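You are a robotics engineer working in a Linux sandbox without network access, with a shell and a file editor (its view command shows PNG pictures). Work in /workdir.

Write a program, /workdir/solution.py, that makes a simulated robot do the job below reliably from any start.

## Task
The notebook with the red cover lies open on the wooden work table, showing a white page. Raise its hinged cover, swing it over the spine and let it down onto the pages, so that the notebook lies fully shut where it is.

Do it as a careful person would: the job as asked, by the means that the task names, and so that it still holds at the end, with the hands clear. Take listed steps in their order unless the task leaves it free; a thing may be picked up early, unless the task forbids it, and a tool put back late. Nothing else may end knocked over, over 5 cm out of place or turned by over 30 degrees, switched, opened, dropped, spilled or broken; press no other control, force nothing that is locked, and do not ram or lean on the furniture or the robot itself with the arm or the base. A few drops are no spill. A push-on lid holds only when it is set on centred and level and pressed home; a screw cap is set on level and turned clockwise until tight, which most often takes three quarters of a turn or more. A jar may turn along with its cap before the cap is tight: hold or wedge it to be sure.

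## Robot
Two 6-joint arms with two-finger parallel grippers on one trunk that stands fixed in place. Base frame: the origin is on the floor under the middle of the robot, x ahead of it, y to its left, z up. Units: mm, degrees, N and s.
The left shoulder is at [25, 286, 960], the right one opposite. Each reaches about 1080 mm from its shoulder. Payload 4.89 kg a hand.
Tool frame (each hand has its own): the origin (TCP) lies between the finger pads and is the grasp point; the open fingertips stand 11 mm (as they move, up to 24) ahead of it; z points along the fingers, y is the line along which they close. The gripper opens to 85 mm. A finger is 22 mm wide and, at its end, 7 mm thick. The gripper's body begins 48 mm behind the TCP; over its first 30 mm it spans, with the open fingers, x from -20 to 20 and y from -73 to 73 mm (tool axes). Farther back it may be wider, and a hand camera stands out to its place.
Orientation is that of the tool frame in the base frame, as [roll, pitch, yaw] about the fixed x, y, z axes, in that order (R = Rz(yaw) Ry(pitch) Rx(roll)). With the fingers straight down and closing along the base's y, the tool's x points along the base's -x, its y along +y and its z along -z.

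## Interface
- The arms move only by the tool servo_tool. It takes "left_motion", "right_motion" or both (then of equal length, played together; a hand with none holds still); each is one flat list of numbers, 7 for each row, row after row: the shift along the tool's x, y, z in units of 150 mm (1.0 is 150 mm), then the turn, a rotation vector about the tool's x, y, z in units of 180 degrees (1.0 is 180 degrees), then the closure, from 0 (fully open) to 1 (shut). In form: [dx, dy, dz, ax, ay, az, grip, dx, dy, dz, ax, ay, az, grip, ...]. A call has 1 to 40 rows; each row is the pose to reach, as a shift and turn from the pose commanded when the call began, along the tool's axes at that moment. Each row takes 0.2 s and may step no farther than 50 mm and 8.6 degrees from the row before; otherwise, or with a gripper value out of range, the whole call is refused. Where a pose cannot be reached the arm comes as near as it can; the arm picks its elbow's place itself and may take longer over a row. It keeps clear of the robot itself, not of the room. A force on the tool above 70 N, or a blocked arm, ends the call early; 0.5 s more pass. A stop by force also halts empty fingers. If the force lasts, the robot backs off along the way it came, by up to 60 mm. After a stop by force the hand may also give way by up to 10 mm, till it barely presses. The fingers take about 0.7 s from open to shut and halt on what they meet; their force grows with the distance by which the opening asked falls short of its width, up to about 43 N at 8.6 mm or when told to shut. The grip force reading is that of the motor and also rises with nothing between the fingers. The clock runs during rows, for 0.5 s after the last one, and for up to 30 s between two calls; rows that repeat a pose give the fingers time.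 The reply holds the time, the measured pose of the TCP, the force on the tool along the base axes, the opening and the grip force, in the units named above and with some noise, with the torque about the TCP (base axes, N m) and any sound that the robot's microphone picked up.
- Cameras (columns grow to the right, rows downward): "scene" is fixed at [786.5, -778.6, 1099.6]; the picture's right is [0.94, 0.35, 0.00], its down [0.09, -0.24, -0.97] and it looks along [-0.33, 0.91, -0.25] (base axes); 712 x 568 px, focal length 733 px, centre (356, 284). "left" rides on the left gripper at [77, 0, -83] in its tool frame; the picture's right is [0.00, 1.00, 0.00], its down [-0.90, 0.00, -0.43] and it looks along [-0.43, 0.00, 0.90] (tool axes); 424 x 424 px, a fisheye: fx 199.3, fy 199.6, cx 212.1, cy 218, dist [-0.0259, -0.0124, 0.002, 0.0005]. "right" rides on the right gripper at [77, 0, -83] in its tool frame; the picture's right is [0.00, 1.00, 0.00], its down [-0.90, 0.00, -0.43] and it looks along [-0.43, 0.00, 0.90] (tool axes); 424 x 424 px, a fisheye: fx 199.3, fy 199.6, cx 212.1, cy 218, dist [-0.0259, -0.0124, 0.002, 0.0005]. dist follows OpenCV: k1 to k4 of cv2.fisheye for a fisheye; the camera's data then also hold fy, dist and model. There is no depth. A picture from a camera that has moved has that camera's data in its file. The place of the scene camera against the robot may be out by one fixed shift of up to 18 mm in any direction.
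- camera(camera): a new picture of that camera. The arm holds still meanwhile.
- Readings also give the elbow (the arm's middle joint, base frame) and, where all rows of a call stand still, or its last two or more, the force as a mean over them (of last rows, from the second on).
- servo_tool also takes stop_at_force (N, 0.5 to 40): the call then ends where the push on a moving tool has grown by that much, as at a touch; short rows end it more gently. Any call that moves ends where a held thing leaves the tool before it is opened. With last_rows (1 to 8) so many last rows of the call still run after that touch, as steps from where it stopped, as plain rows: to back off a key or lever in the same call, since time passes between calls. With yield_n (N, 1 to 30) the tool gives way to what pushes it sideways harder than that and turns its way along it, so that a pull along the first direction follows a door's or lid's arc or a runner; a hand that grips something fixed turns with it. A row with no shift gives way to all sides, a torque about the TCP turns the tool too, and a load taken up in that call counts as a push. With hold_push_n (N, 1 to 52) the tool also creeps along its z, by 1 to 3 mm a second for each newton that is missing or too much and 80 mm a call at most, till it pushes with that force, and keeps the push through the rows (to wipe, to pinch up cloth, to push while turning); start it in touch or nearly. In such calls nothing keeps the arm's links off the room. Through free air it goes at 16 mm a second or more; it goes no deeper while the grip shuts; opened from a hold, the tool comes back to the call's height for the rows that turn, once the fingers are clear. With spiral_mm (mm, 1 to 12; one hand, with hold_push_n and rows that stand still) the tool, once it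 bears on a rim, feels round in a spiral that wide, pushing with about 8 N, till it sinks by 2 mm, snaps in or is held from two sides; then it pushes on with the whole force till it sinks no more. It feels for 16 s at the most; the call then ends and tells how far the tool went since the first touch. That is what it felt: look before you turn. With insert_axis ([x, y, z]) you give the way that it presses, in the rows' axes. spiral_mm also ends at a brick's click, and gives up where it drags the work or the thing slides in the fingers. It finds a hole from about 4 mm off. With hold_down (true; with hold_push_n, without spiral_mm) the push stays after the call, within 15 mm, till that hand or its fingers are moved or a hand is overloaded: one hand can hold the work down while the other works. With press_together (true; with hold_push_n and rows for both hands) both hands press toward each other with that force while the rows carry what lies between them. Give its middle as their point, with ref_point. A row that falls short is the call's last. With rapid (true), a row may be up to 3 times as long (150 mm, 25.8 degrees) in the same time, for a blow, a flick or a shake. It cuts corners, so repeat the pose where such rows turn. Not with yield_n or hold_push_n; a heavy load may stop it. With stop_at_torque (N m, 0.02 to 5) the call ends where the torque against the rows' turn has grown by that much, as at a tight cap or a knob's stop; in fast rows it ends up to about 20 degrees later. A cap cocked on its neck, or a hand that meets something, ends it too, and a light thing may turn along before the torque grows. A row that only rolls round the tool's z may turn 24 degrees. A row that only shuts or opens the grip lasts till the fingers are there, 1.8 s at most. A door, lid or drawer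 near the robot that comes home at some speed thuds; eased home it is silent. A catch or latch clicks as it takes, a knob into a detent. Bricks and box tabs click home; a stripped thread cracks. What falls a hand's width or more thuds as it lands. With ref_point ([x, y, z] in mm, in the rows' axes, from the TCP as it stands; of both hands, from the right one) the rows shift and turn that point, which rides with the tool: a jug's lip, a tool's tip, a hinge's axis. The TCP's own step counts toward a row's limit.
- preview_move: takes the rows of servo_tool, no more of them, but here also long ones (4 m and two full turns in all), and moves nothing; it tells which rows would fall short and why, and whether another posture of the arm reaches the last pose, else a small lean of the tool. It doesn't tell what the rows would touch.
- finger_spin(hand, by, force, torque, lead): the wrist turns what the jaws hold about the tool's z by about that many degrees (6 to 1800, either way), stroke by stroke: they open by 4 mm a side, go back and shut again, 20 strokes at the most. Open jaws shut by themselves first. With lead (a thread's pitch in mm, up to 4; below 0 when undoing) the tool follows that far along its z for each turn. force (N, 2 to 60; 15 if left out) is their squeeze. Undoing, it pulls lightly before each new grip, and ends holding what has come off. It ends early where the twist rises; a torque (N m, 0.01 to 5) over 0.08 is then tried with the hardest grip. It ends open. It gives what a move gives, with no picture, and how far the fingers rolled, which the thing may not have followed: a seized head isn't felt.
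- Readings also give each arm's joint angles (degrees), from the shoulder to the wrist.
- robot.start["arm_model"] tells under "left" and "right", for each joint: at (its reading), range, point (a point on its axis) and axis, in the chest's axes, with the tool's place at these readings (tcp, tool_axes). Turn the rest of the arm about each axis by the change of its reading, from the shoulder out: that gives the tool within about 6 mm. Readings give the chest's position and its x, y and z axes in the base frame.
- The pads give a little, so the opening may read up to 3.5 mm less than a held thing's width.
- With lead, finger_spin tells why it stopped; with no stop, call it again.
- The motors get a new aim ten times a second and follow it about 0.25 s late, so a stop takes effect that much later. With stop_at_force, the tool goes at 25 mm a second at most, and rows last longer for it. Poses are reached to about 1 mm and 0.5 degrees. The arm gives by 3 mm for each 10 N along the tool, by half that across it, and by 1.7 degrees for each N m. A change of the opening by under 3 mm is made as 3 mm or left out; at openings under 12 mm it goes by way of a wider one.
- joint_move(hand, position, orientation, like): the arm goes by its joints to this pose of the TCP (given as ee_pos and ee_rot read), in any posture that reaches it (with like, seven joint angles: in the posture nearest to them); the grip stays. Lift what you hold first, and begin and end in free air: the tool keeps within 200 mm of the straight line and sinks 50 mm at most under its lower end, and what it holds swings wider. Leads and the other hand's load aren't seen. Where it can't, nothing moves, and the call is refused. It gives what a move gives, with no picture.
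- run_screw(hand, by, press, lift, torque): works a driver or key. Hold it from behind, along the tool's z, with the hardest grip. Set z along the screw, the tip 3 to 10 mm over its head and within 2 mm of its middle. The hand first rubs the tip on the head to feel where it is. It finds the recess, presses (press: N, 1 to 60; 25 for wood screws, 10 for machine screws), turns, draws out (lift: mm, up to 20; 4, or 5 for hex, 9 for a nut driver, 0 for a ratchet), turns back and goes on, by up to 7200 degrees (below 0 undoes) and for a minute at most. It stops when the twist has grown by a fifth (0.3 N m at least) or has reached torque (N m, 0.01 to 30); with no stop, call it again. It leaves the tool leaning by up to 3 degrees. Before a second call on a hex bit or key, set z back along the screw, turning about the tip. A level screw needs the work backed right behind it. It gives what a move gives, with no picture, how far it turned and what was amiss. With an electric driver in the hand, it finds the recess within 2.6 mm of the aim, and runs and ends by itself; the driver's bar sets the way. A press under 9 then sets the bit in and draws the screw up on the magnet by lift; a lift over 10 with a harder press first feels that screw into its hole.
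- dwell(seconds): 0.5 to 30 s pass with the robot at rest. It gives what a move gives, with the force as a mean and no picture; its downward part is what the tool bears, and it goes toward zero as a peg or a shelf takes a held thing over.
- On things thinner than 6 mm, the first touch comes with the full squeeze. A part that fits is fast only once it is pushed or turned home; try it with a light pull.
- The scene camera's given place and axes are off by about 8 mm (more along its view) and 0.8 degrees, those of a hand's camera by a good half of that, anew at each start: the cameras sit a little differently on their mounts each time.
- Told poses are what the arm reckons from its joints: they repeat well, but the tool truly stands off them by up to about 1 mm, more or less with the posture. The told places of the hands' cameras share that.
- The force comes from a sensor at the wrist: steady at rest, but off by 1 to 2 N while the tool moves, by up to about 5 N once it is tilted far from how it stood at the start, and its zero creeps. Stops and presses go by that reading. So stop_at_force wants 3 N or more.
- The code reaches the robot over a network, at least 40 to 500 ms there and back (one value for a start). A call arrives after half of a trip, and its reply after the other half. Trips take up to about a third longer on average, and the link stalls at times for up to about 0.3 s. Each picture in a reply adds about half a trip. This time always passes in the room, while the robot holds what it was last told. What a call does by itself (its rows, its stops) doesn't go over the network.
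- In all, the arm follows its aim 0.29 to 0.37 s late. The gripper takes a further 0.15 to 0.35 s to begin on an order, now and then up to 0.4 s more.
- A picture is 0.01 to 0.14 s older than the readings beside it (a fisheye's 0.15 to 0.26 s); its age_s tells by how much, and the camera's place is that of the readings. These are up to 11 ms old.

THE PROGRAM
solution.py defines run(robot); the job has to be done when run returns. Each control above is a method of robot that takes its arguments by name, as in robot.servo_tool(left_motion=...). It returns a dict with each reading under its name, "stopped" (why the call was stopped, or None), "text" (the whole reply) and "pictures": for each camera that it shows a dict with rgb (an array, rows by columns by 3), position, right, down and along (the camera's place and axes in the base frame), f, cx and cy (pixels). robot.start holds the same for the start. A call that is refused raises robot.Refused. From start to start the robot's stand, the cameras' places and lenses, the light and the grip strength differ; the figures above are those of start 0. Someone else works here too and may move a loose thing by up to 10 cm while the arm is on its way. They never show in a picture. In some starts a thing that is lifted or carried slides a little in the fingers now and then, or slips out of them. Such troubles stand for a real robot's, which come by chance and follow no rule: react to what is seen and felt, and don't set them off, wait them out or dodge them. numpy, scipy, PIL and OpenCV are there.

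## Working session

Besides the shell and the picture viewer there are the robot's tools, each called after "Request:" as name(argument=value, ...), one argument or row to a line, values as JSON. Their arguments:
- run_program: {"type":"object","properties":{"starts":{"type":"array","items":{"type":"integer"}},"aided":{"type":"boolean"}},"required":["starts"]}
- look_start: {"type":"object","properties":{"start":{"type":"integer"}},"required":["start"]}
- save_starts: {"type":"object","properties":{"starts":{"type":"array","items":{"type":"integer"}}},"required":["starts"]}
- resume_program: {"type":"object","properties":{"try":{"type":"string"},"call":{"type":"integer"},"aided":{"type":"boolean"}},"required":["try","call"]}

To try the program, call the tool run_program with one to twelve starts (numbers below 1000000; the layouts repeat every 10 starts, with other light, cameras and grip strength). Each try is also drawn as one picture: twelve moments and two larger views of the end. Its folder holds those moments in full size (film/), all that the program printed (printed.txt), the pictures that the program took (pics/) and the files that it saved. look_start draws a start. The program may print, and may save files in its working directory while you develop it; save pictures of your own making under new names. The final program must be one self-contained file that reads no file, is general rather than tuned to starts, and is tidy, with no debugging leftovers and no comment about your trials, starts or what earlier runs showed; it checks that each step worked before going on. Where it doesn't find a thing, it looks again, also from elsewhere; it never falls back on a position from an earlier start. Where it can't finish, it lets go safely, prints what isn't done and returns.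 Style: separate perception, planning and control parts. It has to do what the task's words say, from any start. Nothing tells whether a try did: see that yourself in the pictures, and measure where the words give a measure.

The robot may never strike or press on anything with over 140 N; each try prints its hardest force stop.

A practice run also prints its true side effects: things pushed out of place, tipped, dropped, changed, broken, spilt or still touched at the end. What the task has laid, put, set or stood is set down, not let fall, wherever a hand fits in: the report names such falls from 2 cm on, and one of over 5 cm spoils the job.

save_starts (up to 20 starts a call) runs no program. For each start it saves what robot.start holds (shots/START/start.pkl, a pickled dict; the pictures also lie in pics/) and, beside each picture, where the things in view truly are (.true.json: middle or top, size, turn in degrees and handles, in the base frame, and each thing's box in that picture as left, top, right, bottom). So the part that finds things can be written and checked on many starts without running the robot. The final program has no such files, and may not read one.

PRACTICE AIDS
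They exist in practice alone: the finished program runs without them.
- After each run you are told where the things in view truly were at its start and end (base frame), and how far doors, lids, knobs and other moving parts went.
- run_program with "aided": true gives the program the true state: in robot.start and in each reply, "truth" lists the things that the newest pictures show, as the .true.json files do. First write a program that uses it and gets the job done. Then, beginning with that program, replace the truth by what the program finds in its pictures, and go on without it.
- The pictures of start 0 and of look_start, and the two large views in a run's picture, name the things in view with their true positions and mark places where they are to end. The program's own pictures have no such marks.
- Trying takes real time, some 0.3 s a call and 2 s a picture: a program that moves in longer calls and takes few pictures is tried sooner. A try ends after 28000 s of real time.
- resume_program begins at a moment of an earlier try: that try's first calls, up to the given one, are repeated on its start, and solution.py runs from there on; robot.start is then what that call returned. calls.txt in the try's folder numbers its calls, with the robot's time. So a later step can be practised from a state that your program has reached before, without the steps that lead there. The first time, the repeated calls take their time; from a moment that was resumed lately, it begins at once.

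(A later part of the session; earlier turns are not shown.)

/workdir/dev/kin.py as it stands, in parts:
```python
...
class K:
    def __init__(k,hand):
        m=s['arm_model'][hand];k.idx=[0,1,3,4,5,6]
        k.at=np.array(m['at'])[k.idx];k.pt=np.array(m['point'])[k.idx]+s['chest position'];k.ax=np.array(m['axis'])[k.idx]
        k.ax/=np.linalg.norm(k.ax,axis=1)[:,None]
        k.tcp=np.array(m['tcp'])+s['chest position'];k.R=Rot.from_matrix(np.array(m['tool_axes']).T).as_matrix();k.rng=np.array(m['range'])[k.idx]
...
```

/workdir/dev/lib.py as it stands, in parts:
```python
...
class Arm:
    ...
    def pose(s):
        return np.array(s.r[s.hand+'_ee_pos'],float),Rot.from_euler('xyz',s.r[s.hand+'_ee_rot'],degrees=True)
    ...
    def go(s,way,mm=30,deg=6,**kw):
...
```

View /workdir/dev/g.png

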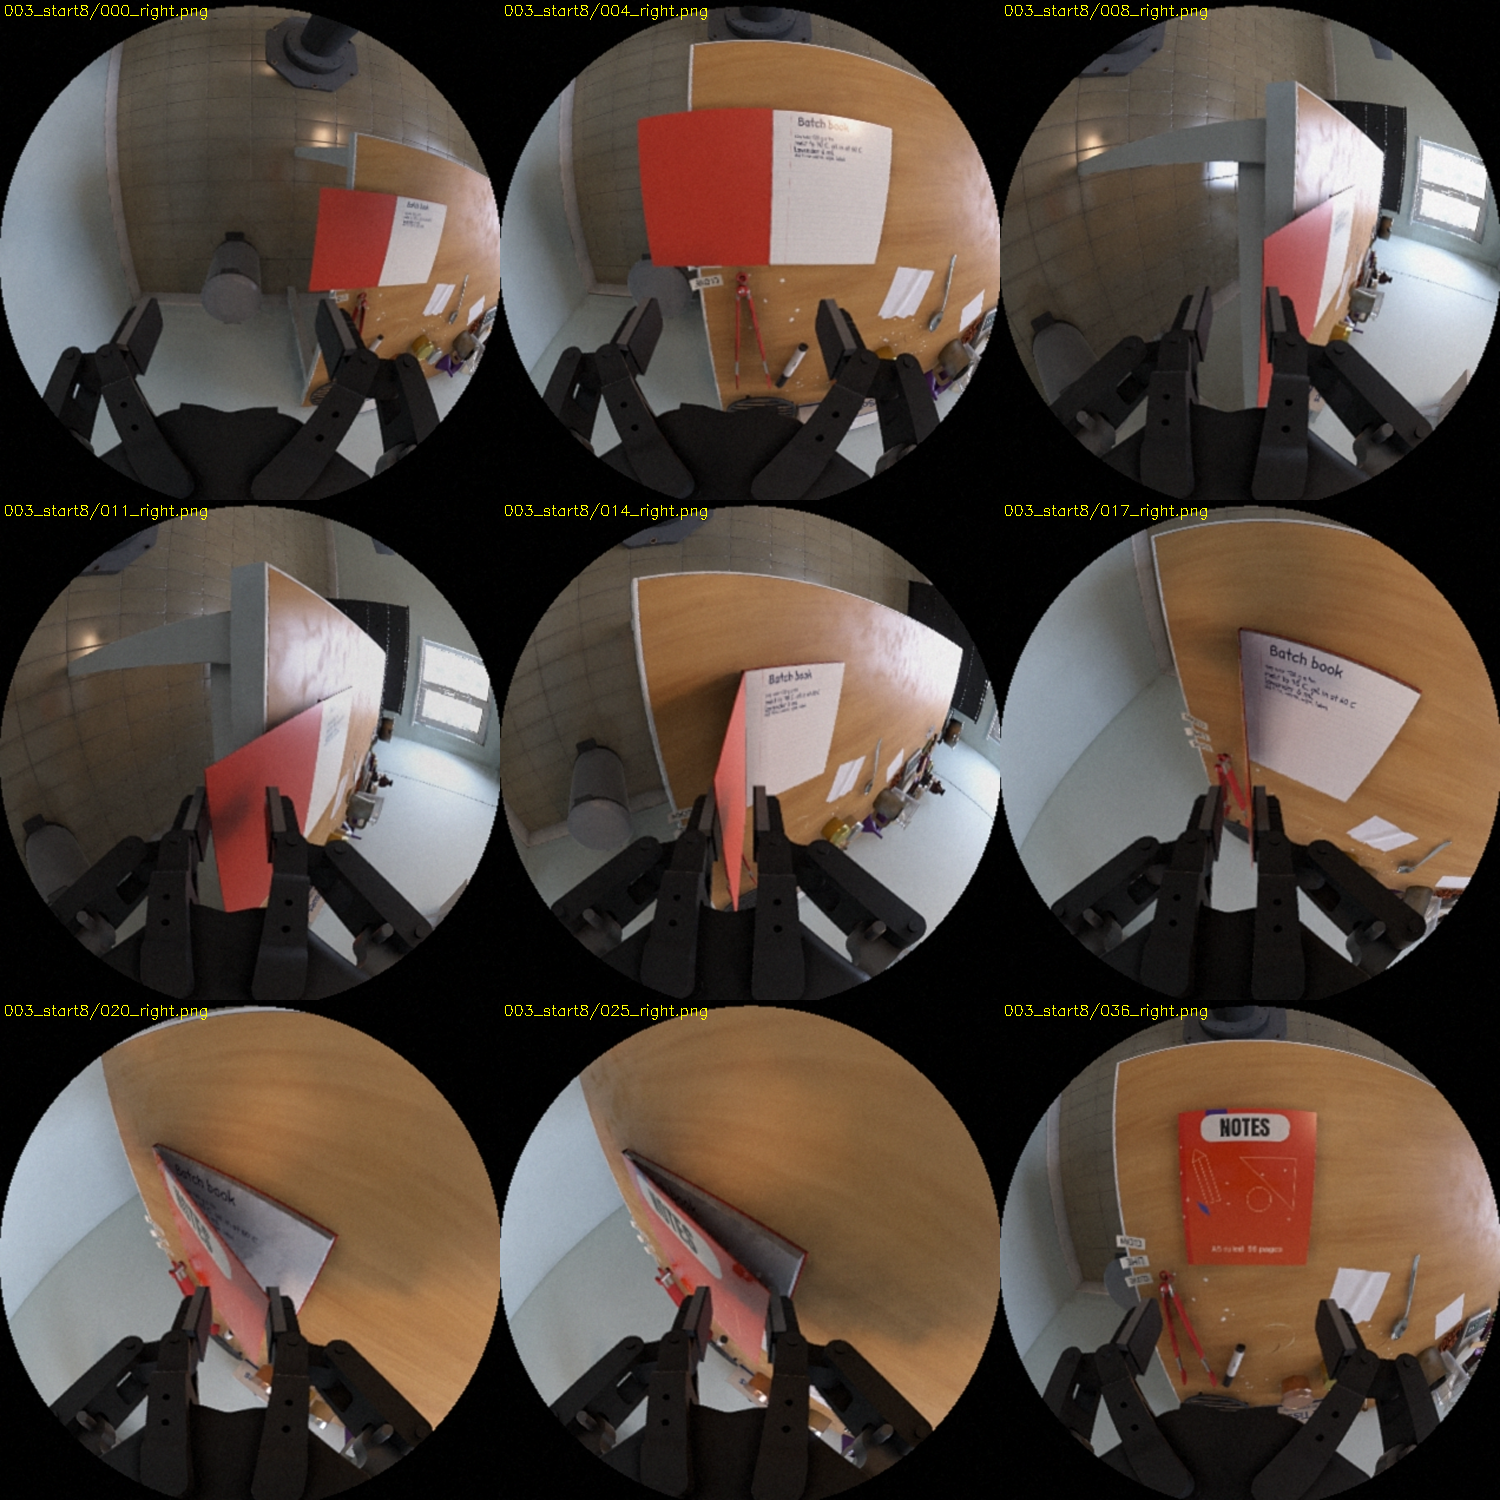

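View /workdir/runs/004_start7/film.png

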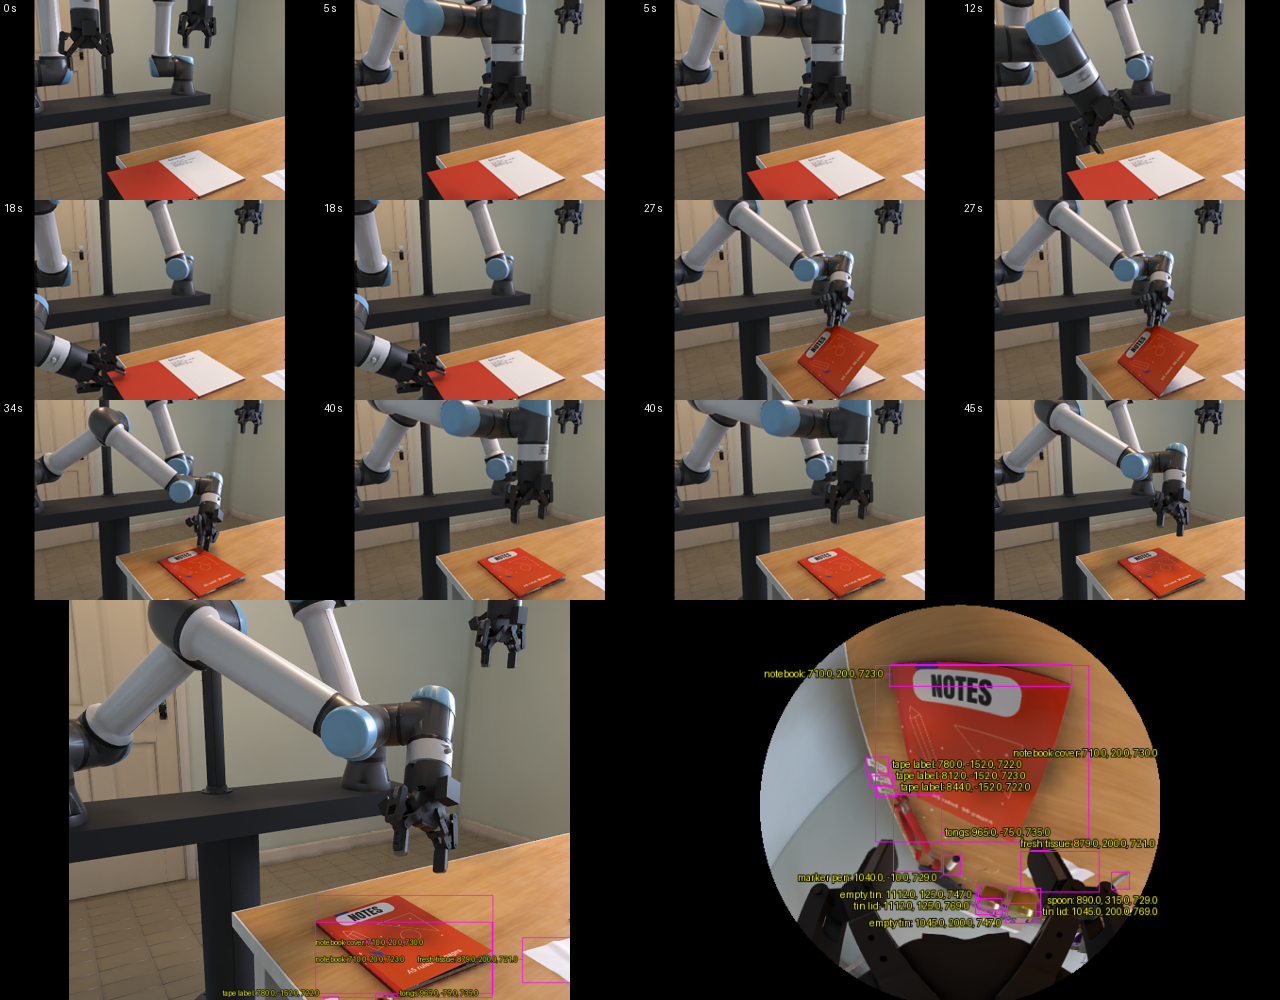

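```bash
cd /workdir; cp solution.py dev/aided1.py; cat dev/lib.py > solution.py; cat >> solution.py <<'E'
def truth(r):
    t=r.get('truth'); 
    return {x['name']:x for x in t or []}
def show(r):
    T=truth(r)
    c=T.get('notebook cover');n=T.get('notebook')
    print('   cover',c and (c['now'],c['pivot'],c['handles']),'book',n and (n['centre'],n['yaw'],n['tilt']), r.get('heard'))
def run(robot):
    R=Arm(robot,'right');R.r=robot.dwell(seconds=5);show(R.r)
    Q=Rot.from_euler('xyz',[180,0,180],degrees=True)
    r=R.go([(np.array([680,70,800.]),Q,0),(np.array([680,70,765.]),Q,0)]);show(r)
    for z in (760,757,755,753,751):
        r=R.go([(np.array([680,70,z]),Q,0)],mm=1,stop_at_force=3);show(r)
    r=R.go([(np.array([680,70,745.]),Q,0)],mm=1,stop_at_force=3);show(r);print(R.pose()[0])
    r=R.go([(np.array([680,70,800.]),Q,0)],mm=10);show(r)
    show(robot.dwell(seconds=5))
E
```

```text
(no output)
```

Request:
resume_program(
  try="004_start7",
  call=26,
  aided=true,
)

```text
start 7: the program ran to its end; ended at 68 s after 10 calls; force stops 0; side effects: none; picture: runs/005_start7/film.png
truly, at the start (base frame, mm): notebook cover middle [710.0, -145.0, 729.0], turned to 178.0 degrees (shut 0.0, open 178.0); notebook middle [710.0, 20.0, 723.0], turned 90.0 degrees
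truly, at the end (base frame, mm): notebook cover middle [710.0, 20.0, 726.0], turned to -0.0 degrees (shut 0.0, open 178.0); notebook middle [710.0, 20.0, 723.0], turned 90.0 degrees; fresh tissue middle [879.0, 200.0, 721.0], its own corners [[831.0, 255.0, 721.0], [820.0, 156.0, 720.0], [923.0, 145.0, 720.0], [932.0, 245.0, 720.0]], 100% lying open; tape label middle [780.0, -152.0, 722.0], turned -99.0 degrees; tape label middle [812.0, -152.0, 723.0], turned -86.0 degrees; tape label middle [844.0, -152.0, 722.0], turned -79.0 degrees; tongs middle [965.0, -75.0, 735.0], turned 4.0 degrees; spoon middle [890.0, 315.0, 729.0], turned 6.0 degrees; marker pen middle [1040.0, -10.0, 729.0], turned -15.0 degrees; tin lid middle [1045.0, 200.0, 769.0], turned -50.0 degrees; empty tin middle [1045.0, 200.0, 747.0], turned -50.0 degrees; tin lid middle [1112.0, 125.0, 769.0], turned -10.0 degrees; empty tin middle [1112.0, 125.0, 747.0], turned -10.0 degrees
truly, parts that move: notebook cover turns from 0 (shut) to 178 (open) degrees: 178 at the start, -0 to 178 on the way, -0 at the end
   cover (2.8, [710.0, -63.0, 726.0], [[710.0, 102.0, 734.0]]) book ([710.0, 20.0, 723.0], 90.0, 0) None
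right t 52.8 err [ 0.4 -0.1 -0.4] 0.28 w 0.0 F [-0.4, 0.1, 0.4] J [28.5, 54.1, 0.0, 67.0, 120.9, 89.9, 28.7] stop None []
   cover (2.8, [710.0, -63.0, 726.0], [[710.0, 102.0, 734.0]]) book ([710.0, 20.0, 723.0], 90.0, 0) None
right t 54.5 err [0.4 0.2 0.3] 0.28 w 0.0 F [-0.3, -0.1, 0.2] J [28.5, 54.4, 0.0, 67.1, 121.3, 89.9, 28.7] stop None []
   cover (2.8, [710.0, -63.0, 726.0], [[710.0, 102.0, 734.0]]) book ([710.0, 20.0, 723.0], 90.0, 0) None
right t 56.0 err [-0.8 -0.2 -0.4] 0.52 w 0.0 F [-0.4, 0.2, -0.4] J [28.7, 54.5, 0.0, 67.6, 122.2, 90.4, 28.4] stop None []
   cover (-0.0, [710.0, -63.0, 726.0], [[710.0, 102.0, 726.0]]) book ([710.0, 20.0, 723.0], 90.0, 0) thud
right t 57.1 err [0.8 0.1 0.4] 0.28 w 0.0 F [-0.7, 0.0, 0.4] J [28.5, 54.8, 0.0, 67.1, 121.8, 89.9, 28.7] stop None []
   cover (-0.0, [710.0, -63.0, 726.0], [[710.0, 102.0, 726.0]]) book ([710.0, 20.0, 723.0], 90.0, 0) None
right t 58.4 err [-0.6  0.6 -0.3] 0.46 w 0.0 F [-0.3, -0.5, 0.3] J [28.5, 54.7, 0.0, 67.9, 122.9, 89.7, 28.7] stop None []
   cover (-0.0, [710.0, -63.0, 726.0], [[710.0, 102.0, 726.0]]) book ([710.0, 20.0, 723.0], 90.0, 0) None
right t 59.6 err [ 0.5 -0.1 -0.3] 0.36 w 0.0 F [0.0, 0.2, 0.3] J [28.5, 55.1, 0.0, 67.2, 122.2, 90.0, 28.2] stop None []
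   cover (-0.0, [710.0, -63.0, 726.0], [[710.0, 102.0, 726.0]]) book ([710.0, 20.0, 723.0], 90.0, 0) None
right t 60.9 err [ 0.1 -0.6  5.7] 0.32 w 0.0 F [-0.3, 0.1, 1.0] J [28.5, 55.1, 0.0, 67.4, 122.3, 89.9, 28.2] stop stopped in row 4 (right hand): the force on the tool changed by as much as was asked; the commanded pose now lies on the row's line, as far along as the tool got []
   cover (-0.0, [710.0, -63.0, 726.0], [[710.0, 102.0, 726.0]]) book ([710.0, 20.0, 723.0], 90.0, 0) None
[680.1  69.4 750.7]
right t 62.6 err [0.1 0.5 0.5] 0.47 w 0.0 F [-0.6, -0.1, -0.5] J [28.7, 51.4, 0.0, 66.4, 118.0, 90.4, 28.9] stop None []
   cover (-0.0, [710.0, -63.0, 726.0], [[710.0, 102.0, 726.0]]) book ([710.0, 20.0, 723.0], 90.0, 0) None
   cover (-0.0, [710.0, -63.0, 726.0], [[710.0, 102.0, 726.0]]) book ([710.0, 20.0, 723.0], 90.0, 0) None
```

```bash
cd /workdir; cat > dev/col.py <<'E'
import glob,cv2,numpy as np,sys
def redness(rgb):
    l=np.log(cv2.GaussianBlur(rgb.astype(np.float32),(0,0),.8)+12)
    return l[...,0]-2*l[...,1]+l[...,2], l[...,0]-l[...,1]
rows=[]
for i in (0,2,3,5,8,9):
    fs=sorted(glob.glob(f'runs/004_start{i}/pics/*_right.png'))
    r=[]
    for f in [fs[k] for k in (1,3,4,5,6,7)]:
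        b=cv2.imread(f);c,rg=redness(b[...,::-1])
        m=(c>.3)&(rg>.35)
        o=b.copy();cs,_=cv2.findContours(m.astype(np.uint8),cv2.RETR_LIST,cv2.CHAIN_APPROX_NONE);cv2.drawContours(o,cs,-1,(0,255,0),1)
        r.append(cv2.resize(o,(280,280),interpolation=cv2.INTER_AREA))
    rows.append(np.hstack(r))
cv2.imwrite('dev/g.png',np.vstack(rows))
E
python3 dev/col.py
```

```text
(no output)
```

View /workdir/dev/g.png

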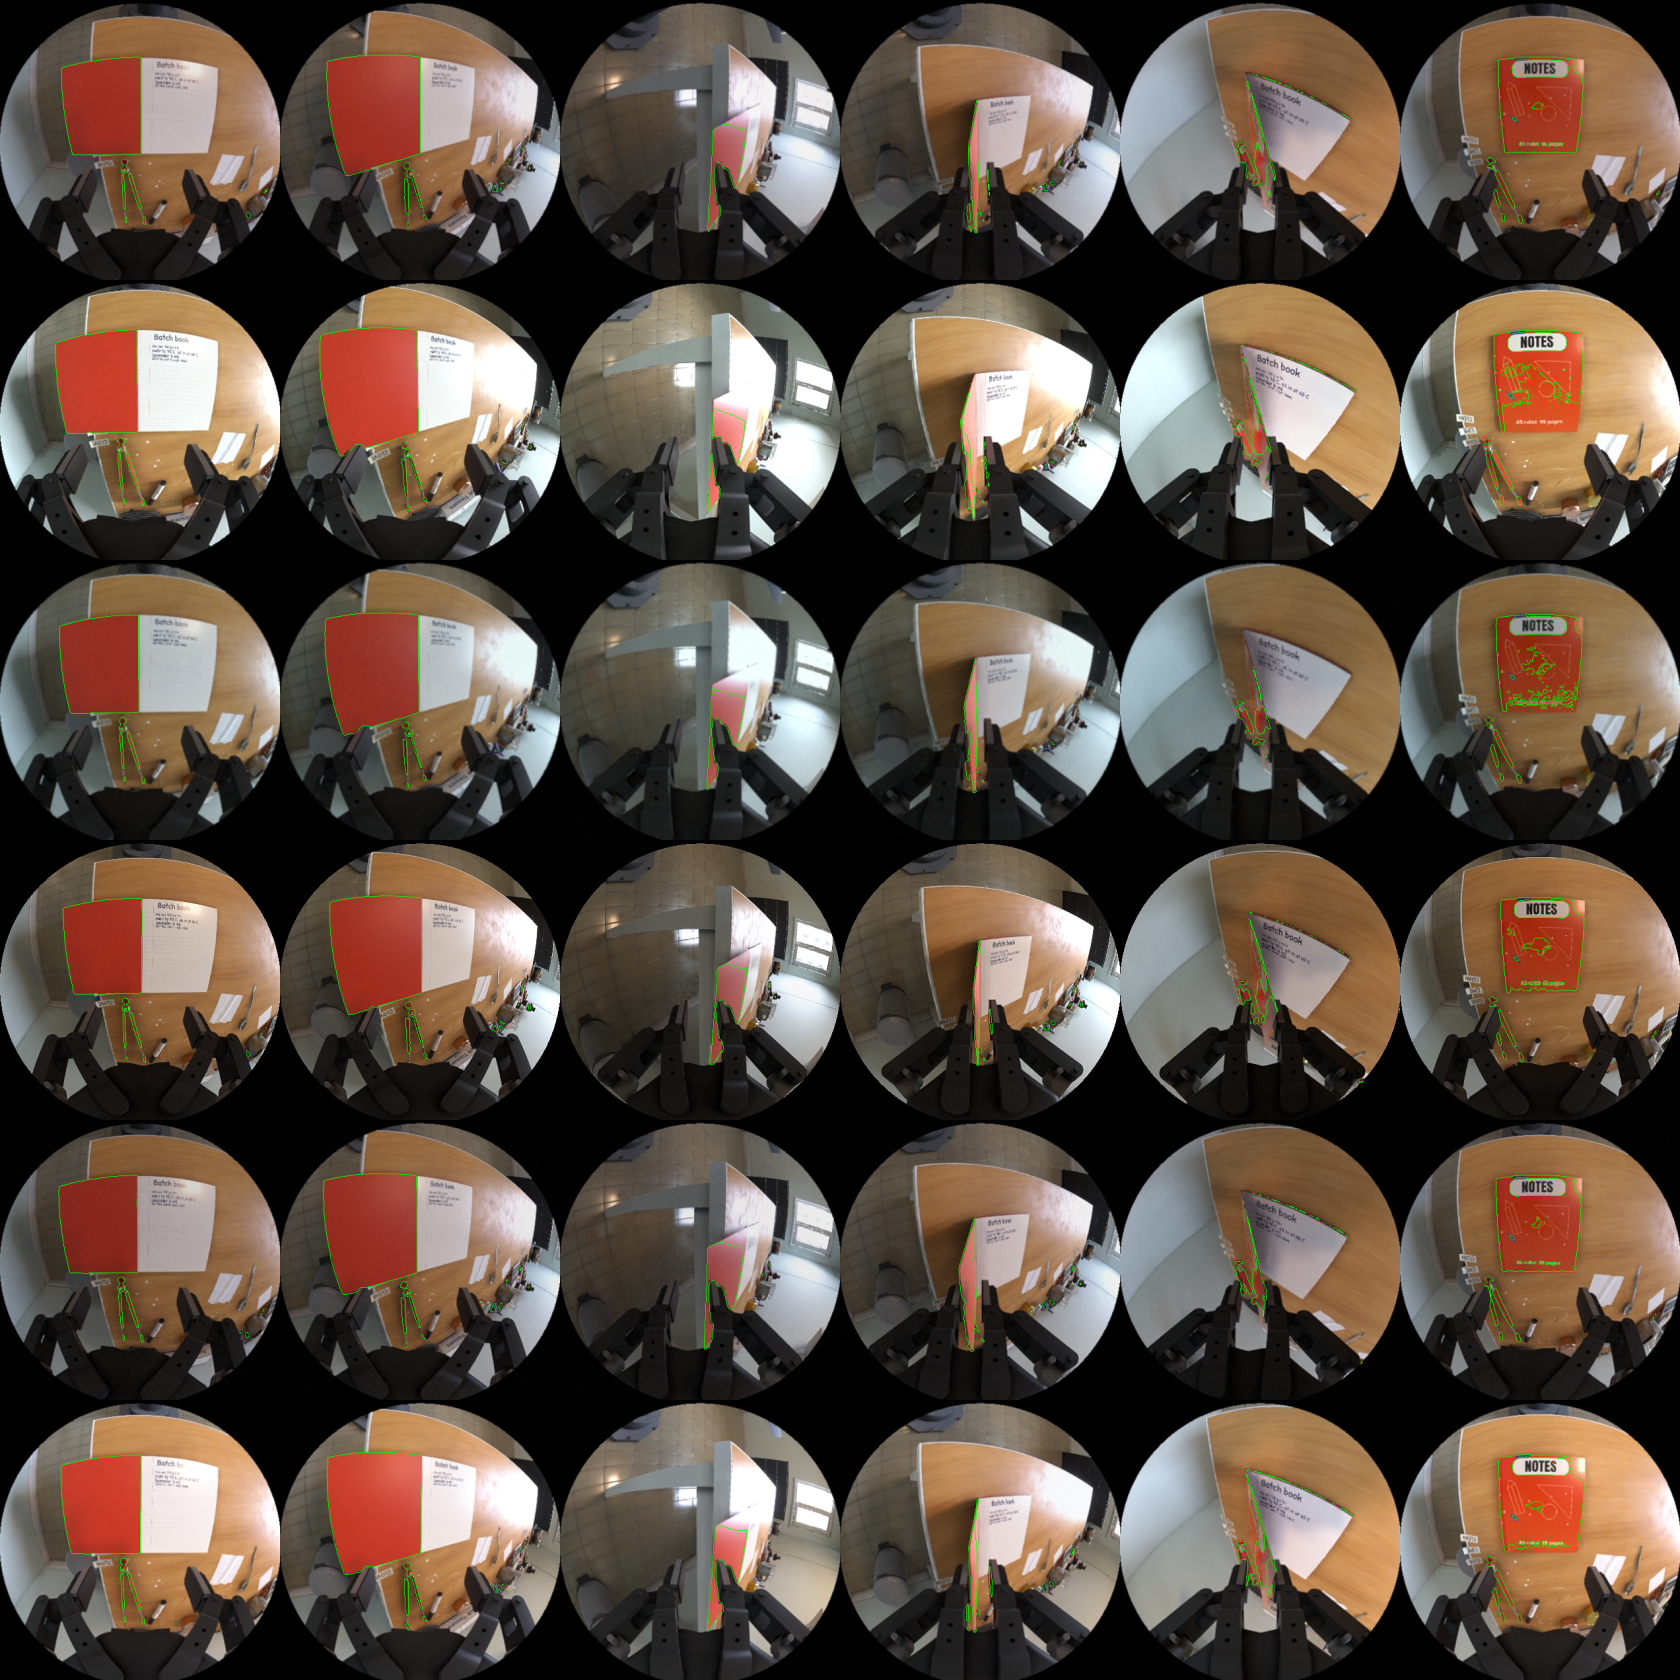

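```bash
cd /workdir; cat > dev/col2.py <<'E'
import glob,cv2,numpy as np,sys
for i in range(12):
    fs=sorted(glob.glob(f'runs/004_start{i}/pics/*_right.png'))
    out=[]
    for k,(x0,x1,y0,y1),name in ((1,(110,200,100,220),'in'),(1,(230,300,150,220),'page'),(1,(170,300,45,75),'wood'),(1,(230,270,250,290),'wood2'),(1,(50,80,130,200),'floor'),(7,(165,260,130,205),'out')):
        im=cv2.GaussianBlur(cv2.imread(fs[k])[...,::-1].astype(np.float32),(0,0),.8)[y0:y1,x0:x1]
        c=(im[...,0]-2*im[...,1]+im[...,2])/(im[...,0]+20)
        out.append(f"{name} {np.median(im.reshape(-1,3),0).astype(int)} {np.percentile(c,3):.2f}..{np.percentile(c,97):.2f}")
    print(i,*out,sep=' | ')
E
python3 dev/col2.py
```

```text
0 | in [157  45  34] 0.55..0.58 | page [192 182 182] 0.04..0.06 | wood [149 104  64] 0.01..0.05 | wood2 [147 101  61] 0.01..0.06 | floor [74 65 53] -0.05..0.05 | out [161  53  30] 0.41..0.52
1 | in [158  47  33] 0.52..0.56 | page [194 190 186] -0.01..0.02 | wood [156 115  71] -0.04..0.01 | wood2 [144 103  59] -0.04..0.02 | floor [76 69 55] -0.10..0.01 | out [177  58  27] 0.39..0.51
2 | in [199  62  43] 0.53..0.55 | page [242 248 245] -0.03..-0.02 | wood [182 139  84] -0.08..-0.02 | wood2 [188 142  85] -0.07..-0.02 | floor [72 70 57] -0.16..-0.06 | out [217  74  32] 0.36..0.48
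3 | in [147  46  33] 0.51..0.54 | page [183 191 194] -0.04..-0.02 | wood [139 107  65] -0.08..-0.03 | wood2 [141 107  65] -0.07..-0.02 | floor [59 58 46] -0.15..-0.04 | out [146  50  24] 0.36..0.48
4 | in [166  47  34] 0.55..0.58 | page [208 198 198] 0.03..0.05 | wood [152 107  65] -0.00..0.05 | wood2 [162 114  69] 0.00..0.04 | floor [65 59 48] -0.09..0.01 | out [181  57  26] 0.40..0.51
5 | in [155  43  28] 0.54..0.56 | page [195 183 174] 0.01..0.03 | wood [154 105  61] 0.00..0.04 | wood2 [142  96  55] 0.00..0.04 | floor [70 60 45] -0.09..-0.00 | out [163  50  22] 0.40..0.51
6 | in [192  62  47] 0.53..0.55 | page [235 252 254] -0.07..-0.04 | wood [182 148  99] -0.10..-0.05 | wood2 [174 138  91] -0.08..-0.03 | floor [62 66 59] -0.16..-0.03 | out [202  72  34] 0.36..0.47
7 | in [176  51  35] 0.54..0.57 | page [225 212 204] 0.01..0.03 | wood [167 117  69] -0.00..0.04 | wood2 [168 117  69] -0.01..0.04 | floor [78 68 52] -0.08..0.01 | out [177  55  26] 0.40..0.51
8 | in [135  38  28] 0.54..0.57 | page [172 163 162] 0.03..0.05 | wood [131  92  55] 0.00..0.05 | wood2 [126  87  51] 0.01..0.06 | floor [62 53 42] -0.06..0.04 | out [165  54  31] 0.41..0.52
9 | in [201  58  40] 0.55..0.57 | page [243 233 232] 0.03..0.04 | wood [198 145  90] -0.02..0.02 | wood2 [184 128  75] -0.00..0.04 | floor [90 79 63] -0.06..0.02 | out [221  72  33] 0.40..0.51
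10 | in [129  31  16] 0.54..0.57 | page [162 148 138] 0.01..0.03 | wood [126  84  45] 0.01..0.05 | wood2 [121  78  41] 0.02..0.06 | floor [57 47 33] -0.09..-0.01 | out [147  42  13] 0.40..0.51
11 | in [141  40  29] 0.53..0.57 | page [178 171 170] 0.02..0.05 | wood [130  90  53] -0.00..0.05 | wood2 [136  95  57] -0.01..0.05 | floor [52 47 38] -0.11..0.02 | out [154  50  27] 0.40..0.51
```

```bash
cd /workdir; cat > dev/main.py <<'E'
"""Shut the open red notebook.

One hand takes the free edge of the cover loosely between its fingers, carries
it along its arc over the spine, slips out from under it at the level of the
pages and presses it lightly flat. The cover is never clamped, so the loose
notebook is not dragged. Units: mm, degrees, N.
"""
from dataclasses import dataclass, replace
from itertools import combinations, product
from typing import NamedTuple

import cv2
import numpy as np
from scipy.optimize import least_squares
from scipy.spatial.transform import Rotation

UP = np.array([0.0, 0.0, 1.0])


def unit(v):
    return v / np.linalg.norm(v, axis=-1, keepdims=True)


def sind(angle):
    return np.sin(np.radians(angle))


def cosd(angle):
    return np.cos(np.radians(angle))


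@dataclass(frozen=True)
class Book:
    """The notebook. Angles about the spine count from shut (0) to open (180)."""
    hinge: np.ndarray   # middle of the spine, level with the top page
    yaw: float          # heading from the spine to the free edge of the pages
    width: float        # from the spine to the free edge
    length: float       # along the spine
    angle: float        # of the cover

    @property
    def away(self):
        """Direction along the spine, away from the robot."""
        axis = np.cross(self.ray(0), UP)
        return axis if axis[0] >= 0 else -axis

    def ray(self, angle):
        """Direction out from the spine at an angle."""
        return cosd(angle) * np.array([cosd(self.yaw), sind(self.yaw), 0]) + sind(angle) * UP

    def sides(self):
        """The cover's outline as (start, end): spine, far, free and near side."""
        half = self.away * self.length / 2
        span = self.ray(self.angle) * self.width
        corners = self.hinge + np.array([-half, half, half + span, span - half])
        return list(zip(corners, np.roll(corners, -1, axis=0)))


# ----------------------------------------------------------------- perception

RED = 0.25                      # least redness of the cover
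COVER_SIZE = (80.0, 400.0)      # bounds on a side of a notebook
MOUNT_SPREAD = np.array([4.0, 4.0, 4.0, 0.5, 0.5, 0.5])
FREE_SIDE, NEAR_SIDE = 2, 3
ALL, PLACE_AND_ANGLE = list(range(13)), [0, 1, 3, 6]


def redness(rgb):
    """High on red, near zero on wood, grey and white, in any brightness."""
    r, g, b = np.moveaxis(rgb, -1, 0)
    return (r - 2 * g + b) / (np.maximum(r, b) + 20)


class View:
    """A picture and the geometry of its camera."""

    def __init__(self, picture, mount=np.zeros(6)):
        self.rgb = np.asarray(picture["rgb"], np.float32)
        self.red = redness(cv2.GaussianBlur(self.rgb, (0, 0), 0.8)) > RED
        self.told_position = np.array(picture["position"], float)
        self.told_axes = Rotation.from_matrix(
            np.column_stack([picture[k] for k in ("right", "down", "along")])).as_matrix()
        self.focal = np.array([picture["f"], picture.get("fy", picture["f"])])
        self.centre = np.array([picture["cx"], picture["cy"]])
        self.angles = np.linspace(0, 1.5, 1500)
        if picture.get("model") == "fisheye":
            self.radii = self.angles * np.polyval([*picture["dist"][::-1], 1], self.angles ** 2)
        else:
            self.radii = np.tan(self.angles)
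        self.set_mount(mount)

    def set_mount(self, mount):
        """Correct the told pose by a shift and a turn in the camera's own axes."""
        self.position = self.told_position + self.told_axes @ mount[:3]
        self.axes = self.told_axes @ Rotation.from_rotvec(np.radians(mount[3:])).as_matrix()

    def project(self, points):
        local = (points - self.position) @ self.axes
        off_axis = np.linalg.norm(local[..., :2], axis=-1, keepdims=True) + 1e-9
        radius = np.interp(np.arctan2(off_axis, local[..., 2:]), self.angles, self.radii)
        return self.centre + self.focal * radius * local[..., :2] / off_axis

    def rays(self, pixels):
        flat = (pixels - self.centre) / self.focal
        radius = np.linalg.norm(flat, axis=-1, keepdims=True) + 1e-9
        angle = np.interp(radius, self.radii, self.angles)
        return np.concatenate([np.sin(angle) * flat / radius, np.cos(angle)], -1) @ self.axes.T

    def colours(self, pixels):
        """Interpolated colours at a grid of pixels; black outside the picture."""
        return cv2.remap(self.rgb, pixels.astype(np.float32), None, cv2.INTER_LINEAR)


class Patch(NamedTuple):
    """A level red rectangle seen from a camera, per unit of height below it."""
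    view: View
    middle: np.ndarray
    size: np.ndarray
    yaw: float          # heading of the first of its two sides


def red_patches(view):
    """The largest red areas of a picture that could be level rectangles."""
    solid = cv2.morphologyEx(view.red.astype(np.uint8), cv2.MORPH_OPEN, np.ones((7, 7), np.uint8))
    contours, _ = cv2.findContours(solid, cv2.RETR_EXTERNAL, cv2.CHAIN_APPROX_NONE)
    patches = []
    for contour in sorted(contours, key=cv2.contourArea, reverse=True)[:4]:
        rays = view.rays(contour[:, 0].astype(float))
        if cv2.contourArea(contour) < 300 or rays[:, 2].max() > -0.1:
            continue
        outline = (1000 * rays[:, :2] / -rays[:, 2:]).astype(np.float32)
        middle, size, yaw = cv2.minAreaRect(outline)
        if cv2.contourArea(outline) > 0.7 * size[0] * size[1]:
            patches.append(Patch(view, np.append(middle, -1000) / 1000, np.array(size) / 1000, yaw))
    return patches


def white_share(view, book):
    """How much of the place of the pages is pale and at least as bright as the cover."""
    out, along = np.meshgrid(np.linspace(0.1, 0.9, 12), np.linspace(-0.4, 0.4, 12))
    page, cover = (
        view.colours(view.project(book.hinge + out[..., None] * book.width * book.ray(angle)
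                                  + along[..., None] * book.length * book.away))
        for angle in (0, 180))
    darkest = page.min(-1)
    return np.mean((darkest > 0.7 * page.max(-1)) & (darkest > 0.7 * np.median(cover[..., 0])))


def book_from_patch(patch, height):
    """The open notebook that has this patch as its cover, if a white page adjoins it."""
    depth = patch.view.position[2] - height
    size = patch.size * depth
    if size.min() < COVER_SIZE[0] or size.max() > COVER_SIZE[1]:
        return None
    middle = patch.view.position + depth * patch.middle
    books = []
    for quarter in range(4):
        book = Book(middle, patch.yaw + 90 * quarter, *np.roll(size, quarter), 180.0)
        books.append(replace(book, hinge=middle + book.ray(0) * book.width / 2))
    best = max(books, key=lambda book: white_share(patch.view, book))
    return best if white_share(patch.view, best) > 0.55 else None


def find_open_book(views):
    """A rough notebook from the two pictures that agree best on it, or None."""
    found = []
    for first, second in combinations(map(red_patches, views), 2):
        for a, b in product(first, second):
            if abs(unit(a.middle) @ unit(b.middle)) > cosd(10):
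                continue
            rays, base = np.column_stack([a.middle, -b.middle]), b.view.position - a.view.position
            depths = np.linalg.lstsq(rays, base, rcond=None)[0]
            misfit = (np.linalg.norm(rays @ depths - base)
                      + np.abs(np.sort(a.size) * depths[0] - np.sort(b.size) * depths[1]).mean())
            if misfit < 45:
                books = [book_from_patch(p, p.view.position[2] - d) for p, d in zip((a, b), depths)]
                found += [(misfit, book) for book in books if book]
    return min(found, key=lambda item: item[0])[1] if found else None


def side_pixels(view, book, side, reach, count=30):
    """Where red ends within `reach` pixels of a side, and how far outward of it that is."""
    start, end = book.sides()[side]
    points = np.linspace(start, end, count + 4)[2:-2]
    pixels = view.project(points)
    normals = unit(view.project(points + unit(end - start)) - pixels)[:, ::-1] * [1, -1]
    inward = view.project(points + unit(np.mean(book.sides(), (0, 1)) - (start + end) / 2)) - pixels
    normals *= -np.sign(np.sum(normals * inward, 1, keepdims=True))

    step, rim = 0.25, 10        # pixels per sample; samples from an edge to plain colour
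    offsets = np.arange(-reach - rim * step, reach + rim * step + step / 2, step)
    profiles = view.colours(pixels[:, None] + offsets[:, None] * normals[:, None])
    levels, reds = profiles @ [1, -2, 1], redness(profiles)
    found, shifts = [], []
    for pixel, normal, level, red in zip(pixels, normals, levels, reds):
        above = level[rim:-rim] - (level[:-2 * rim] + level[2 * rim:]) / 2
        is_edge = (red[:-2 * rim] > RED) & (red[2 * rim:] < red[:-2 * rim] - RED / 1.5)
        hits = np.flatnonzero((above[:-1] > 0) & (above[1:] <= 0) & is_edge[1:])
        if len(hits):
            places = offsets[rim + hits] + step * above[hits] / (above[hits] - above[hits + 1])
            shifts.append(places[np.argmin(np.abs(places))])
            found.append(pixel + shifts[-1] * normal)
    return np.reshape(found, (-1, 2)), np.array(shifts)


def side_support(view, book, side, tolerance, count=30):
    """The share of a side along which the picture has the cover's edge."""
    return len(side_pixels(view, book, side, tolerance, count)[0]) / count


def fit_outline(views, book, mount, free):
    """Fit the cover's outline, and with it the hand camera's mount, to its edges.

    `free` indexes the values to fit among hinge (3), yaw, width, length, angle
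    and mount (6). Returns the book and the mount, or None if they fit badly.
    """
    values = np.array([*book.hinge, book.yaw, book.width, book.length, book.angle, *mount])

    def apply(chosen):
        values[free] = chosen
        for view in views:
            view.set_mount(values[7:])
        return Book(values[:3].copy(), *values[3:7])

    def residuals(chosen, edges):
        sides = apply(chosen).sides()
        misses = [view.focal[0] * view.rays(pixels) @ unit(np.cross(*(sides[side] - view.position)))
                  for view, side, pixels in edges]
        return np.concatenate(misses + [values[7:] / MOUNT_SPREAD])

    book = apply(values[free])
    for reach in (16, 8, 3):
        edges = [(view, side, side_pixels(view, book, side, reach)[0])
                 for view in views for side in range(4)]
        book = apply(least_squares(residuals, values[free], args=(edges,), loss="soft_l1",
                                   f_scale=reach / 8, x_scale="jac", max_nfev=60).x)
    support = np.array([[side_support(view, book, side, 1.5) for side in range(4)] for view in views])
    if support.mean(0).min() < 0.4 or support.mean(1).min() < 0.55:
        return None
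    if np.any(np.abs(values[7:]) > 4 * MOUNT_SPREAD):
        return None
    return book, values[7:]


def is_in_place(view, book):
    """Whether a close picture shows the cover's near corner where it was measured."""
    return all(side_support(view, book, side, 5) > 0.25 for side in (FREE_SIDE, NEAR_SIDE))


def cover_angle(view, book):
    """The rough angle at which the cover's silhouette best explains the red in a picture."""
    votes = np.where(view.red, 1, np.where(view.rgb.max(-1) > 50, -1, 0))

    def score(angle):
        outline = np.concatenate([np.linspace(*side, 20) for side in replace(book, angle=angle).sides()])
        silhouette = np.zeros(votes.shape, np.uint8)
        cv2.fillPoly(silhouette, [np.round(view.project(outline)).astype(np.int32)], 1)
        return votes[silhouette > 0].sum()

    return max(range(0, 181, 5), key=score)
E
cat > dev/evalp.py <<'E'
import sys,glob,json,pickle,time,cv2,numpy as np
sys.path.insert(0,'dev');import main as M
np.set_printoptions(precision=1,suppress=True,linewidth=200)
def pic(f):
    p=json.load(open(f[:-4]+'.json'));p['rgb']=cv2.imread(f)[...,::-1];return p
def tru(i):
    for c in('left','right','scene'):
        for t in json.load(open(f'shots/{i}/pics/000_{c}.true.json'))['things']:
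            if t['name']=='notebook cover':return np.array(t['pivot'])+[0,.5,-.3]
def sb(b,T):return None if b is None else f"{b.hinge-T} yaw {b.yaw%360:.2f} W {b.width:.1f} L {b.length:.1f} ang {b.angle:.2f}"
if __name__=='__main__':
  for i in range(20):
    s=pickle.load(open(f'shots/{i}/start.pkl','rb'))
    print(i,sb(M.find_open_book([M.View(p) for p in s['pictures'].values()]),tru(i)))
  for i in range(12):
    fs=sorted(glob.glob(f'runs/004_start{i}/pics/*_right.png'));T=tru(i);t=time.time()
    V=[M.View(pic(f)) for f in fs[1:4]]
    b=M.find_open_book(V);r=M.fit_outline(V,b,np.zeros(6),M.ALL)
    if r is None:print(i,'FAIL',sb(b,T));continue
    b,m=r
    print(i,sb(b,T),m,round(time.time()-t,1),np.array([[M.side_support(v,b,s,1.5) for s in range(4)] for v in V]).ravel())
    W=[M.View(pic(f),m) for f in fs[4:]]
    c=M.fit_outline(W[3:],M.replace(b,angle=0),m,M.PLACE_AND_ANGLE)
    print('     near',[round(M.side_support(W[0],b,s,5),2) for s in (2,3)],'angles',[M.cover_angle(v,b) for v in V+W],'shut',c and sb(c[0],T),c and np.array([[M.side_support(v,c[0],s,1.5) for s in range(4)] for v in W[3:]]).ravel())
E
python3 dev/evalp.py
```

```text
0 [ 1.5 -3.5  4.3] yaw 90.17 W 165.5 L 209.8 ang 180.00
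1 [ 4.1  1.2 -3.2] yaw 89.89 W 167.0 L 214.1 ang 180.00
2 [-2.4 -4.3  2.9] yaw 90.39 W 170.6 L 216.3 ang 180.00
3 [-1.3 -3.6 -0.4] yaw 90.08 W 166.9 L 212.1 ang 180.00
4 [   9.8 -171.9  -12.7] yaw 270.14 W 173.2 L 203.3 ang 180.00
5 [-3.3 -3.   3.9] yaw 89.90 W 164.3 L 206.2 ang 180.00
6 [ 0.4 -1.6  3.5] yaw 89.83 W 169.5 L 215.2 ang 180.00
7 [-4.3 -2.8  8.5] yaw 90.50 W 165.0 L 210.4 ang 180.00
8 [ -2.  -11.6   3.2] yaw 89.49 W 163.6 L 209.5 ang 180.00
9 [-0.9 -4.8  5.6] yaw 89.86 W 164.3 L 209.5 ang 180.00
10 [-1.8  1.4  4.1] yaw 89.63 W 167.7 L 209.1 ang 180.00
11 [-4.6 -2.7 10.3] yaw 89.69 W 165.2 L 209.8 ang 180.00
12 [ 19.5  18.7 -25.3] yaw 90.06 W 169.2 L 223.7 ang 180.00
13 [ 4.  -6.3 -0.8] yaw 89.66 W 162.8 L 207.6 ang 180.00
14 [-3.3 -5.   5. ] yaw 89.94 W 165.0 L 207.0 ang 180.00
15 [ -1.9   7.5 -12.9] yaw 89.53 W 178.0 L 220.6 ang 180.00
16 [ 5.1 -0.3  5.3] yaw 89.98 W 168.6 L 211.9 ang 180.00
17 [ 3.7  4.  -6.2] yaw 88.90 W 170.2 L 217.0 ang 180.00
18 [ 1.8  7.5 -7. ] yaw 90.25 W 178.0 L 208.1 ang 180.00
19 [ 6.2 -0.2 -7. ] yaw 89.97 W 166.9 L 213.2 ang 180.00
0 [-2.3 -1.5 -1. ] yaw 90.28 W 163.7 L 201.9 ang 177.28 [ 0.7 -4.2 -0.2  0.2 -0.2 -0.4] 0.2 [1. 1. 1. 1. 1. 1. 1. 1. 1. 1. 1. 1.]
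     near [1.0, 0.03] angles [175, 175, 175, 180, 125, 40, 0, 0] shut [-2.1 -1.9 -1. ] yaw 90.31 W 163.7 L 201.9 ang 0.34 [1.  1.  0.9 0.9 1.  1.  1.  1. ]
1 [ 1.3  1.2 -0.9] yaw 90.16 W 165.8 L 204.4 ang 177.38 [ 2.5 -0.6 -0.5 -0.  -0.3 -0.1] 0.2 [1.  1.  1.  1.  1.  1.  1.  1.  1.  0.9 1.  1. ]
     near [1.0, 0.4] angles [175, 180, 175, 175, 125, 45, 0, 0] shut [ 1.3 -0.4 -0.9] yaw 90.04 W 165.8 L 204.4 ang 0.38 [1.  1.  0.8 0.9 1.  1.  1.  1. ]
2 [1.2 1.4 0.3] yaw 90.22 W 176.3 L 217.3 ang 177.26 [ 6.9 10.   0.2  0.1 -0.   0.1] 0.2 [1.  1.  1.  1.  1.  1.  1.  1.  1.  0.8 1.  1. ]
     near [0.0, 0.0] angles [175, 175, 180, 175, 120, 45, 0, 0] shut [ 1.5 -5.5  0.3] yaw 90.32 W 176.3 L 217.3 ang 0.76 [1.  1.  1.  1.  1.  0.9 0.3 1. ]
3 [-1.   0.6 -0.5] yaw 89.82 W 167.3 L 206.6 ang 177.64 [ 4.4  2.3  0.3 -0.2 -0.2  0.1] 0.2 [1.  1.  1.  1.  1.  1.  1.  1.  1.  0.9 1.  1. ]
     near [1.0, 0.03] angles [180, 180, 180, 175, 125, 45, 0, 0] shut [-1.3 -1.9 -0.5] yaw 89.90 W 167.3 L 206.6 ang 0.42 [1.  1.  0.9 1.  1.  1.  1.  1. ]
4 [ 0.3 -0.2 -0. ] yaw 89.49 W 168.5 L 207.9 ang 177.88 [-0.2  2.9  0.4 -0.2  0.2  0.3] 0.2 [1.  1.  1.  1.  1.  1.  1.  1.  1.  0.9 1.  1. ]
     near [1.0, 0.0] angles [180, 180, 175, 175, 125, 45, 0, 0] shut [-0.7 -3.5 -0. ] yaw 89.51 W 168.5 L 207.9 ang 0.63 [1.  1.  0.9 1.  1.  1.  1.  1. ]
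5 [-0.4  1.3 -1. ] yaw 89.88 W 162.1 L 200.4 ang 177.70 [-1.1 -3.4 -0.5 -0.4 -0.1  0. ] 0.2 [1.  1.  1.  1.  1.  1.  1.  1.  1.  0.9 1.  1. ]
     near [0.93, 0.3] angles [180, 180, 175, 180, 125, 45, 0, 0] shut [-0.7  1.4 -1. ] yaw 90.05 W 162.1 L 200.4 ang 0.11 [1.  1.  0.9 0.9 1.  1.  1.  1. ]
6 [-1.3  0.3 -1.1] yaw 89.69 W 176.2 L 217.4 ang 177.71 [1.2 3.3 0.7 0.2 0.6 0.2] 0.2 [1. 1. 1. 1. 1. 1. 1. 1. 1. 1. 1. 1.]
     near [0.23, 0.0] angles [180, 180, 180, 175, 125, 45, 0, 0] shut [-2.1 -6.6 -1.1] yaw 89.83 W 176.2 L 217.4 ang 0.79 [1.  1.  0.9 1.  1.  1.  1.  1. ]
7 [ 0.3  0.7 -0.1] yaw 89.83 W 170.3 L 210.5 ang 177.81 [-1.1  2.3 -0.  -0.3  0.2  0.2] 0.2 [1. 1. 1. 1. 1. 1. 1. 1. 1. 1. 1. 1.]
     near [1.0, 0.0] angles [180, 180, 175, 175, 125, 45, 0, 0] shut [-0.7 -3.  -0.1] yaw 89.83 W 170.3 L 210.5 ang 3.18 [1.  1.  0.8 1.  1.  1.  1.  1. ]
8 [-0.   1.2 -0.7] yaw 89.67 W 165.8 L 204.9 ang 178.07 [ 7.2 -1.4 -0.4 -0.7  0.1  0.3] 0.2 [1.  1.  1.  1.  1.  1.  1.  1.  1.  0.9 1.  1. ]
     near [1.0, 0.3] angles [180, 180, 180, 180, 125, 40, 0, 0] shut [-0.8 -0.4 -0.7] yaw 89.78 W 165.8 L 204.9 ang 0.56 [1.  1.  0.9 1.  1.  1.  1.  1. ]
9 [-0.9  0.9 -0.7] yaw 89.94 W 167.4 L 206.6 ang 177.44 [ 0.9  2.2  0.2  0.1  0.1 -0.3] 0.2 [1.  1.  1.  1.  1.  1.  1.  1.  1.  0.9 1.  1. ]
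     near [1.0, 0.1] angles [175, 180, 175, 175, 125, 45, 0, 0] shut [-1.2 -1.6 -0.7] yaw 89.94 W 167.4 L 206.6 ang 0.38 [1.  1.  0.8 0.9 1.  1.  1.  1. ]
10 [ 1.5  2.3 -0.2] yaw 89.94 W 169.5 L 209.3 ang 177.72 [ 1.1  1.7  0.4 -0.2 -0.  -0.2] 0.2 [1.  1.  1.  1.  1.  1.  1.  1.  1.  0.9 1.  1. ]
     near [1.0, 0.1] angles [180, 180, 175, 175, 125, 45, 0, 0] shut [ 1.2 -0.9 -0.2] yaw 90.07 W 169.5 L 209.3 ang 0.53 [1.  1.  0.9 0.9 1.  1.  1.  1. ]
11 [-1.2 -0.6  0.2] yaw 89.82 W 170.9 L 211.1 ang 177.63 [ 0.5  1.8  0.1 -0.2 -0.1 -0.2] 0.2 [1.  1.  1.  1.  1.  1.  1.  1.  1.  0.9 1.  1. ]
     near [1.0, 0.0] angles [175, 180, 175, 175, 125, 45, 0, 0] shut [-1.7 -5.   0.2] yaw 89.89 W 170.9 L 211.1 ang 0.64 [1.  1.  0.9 1.  1.  1.  1.  1. ]
```

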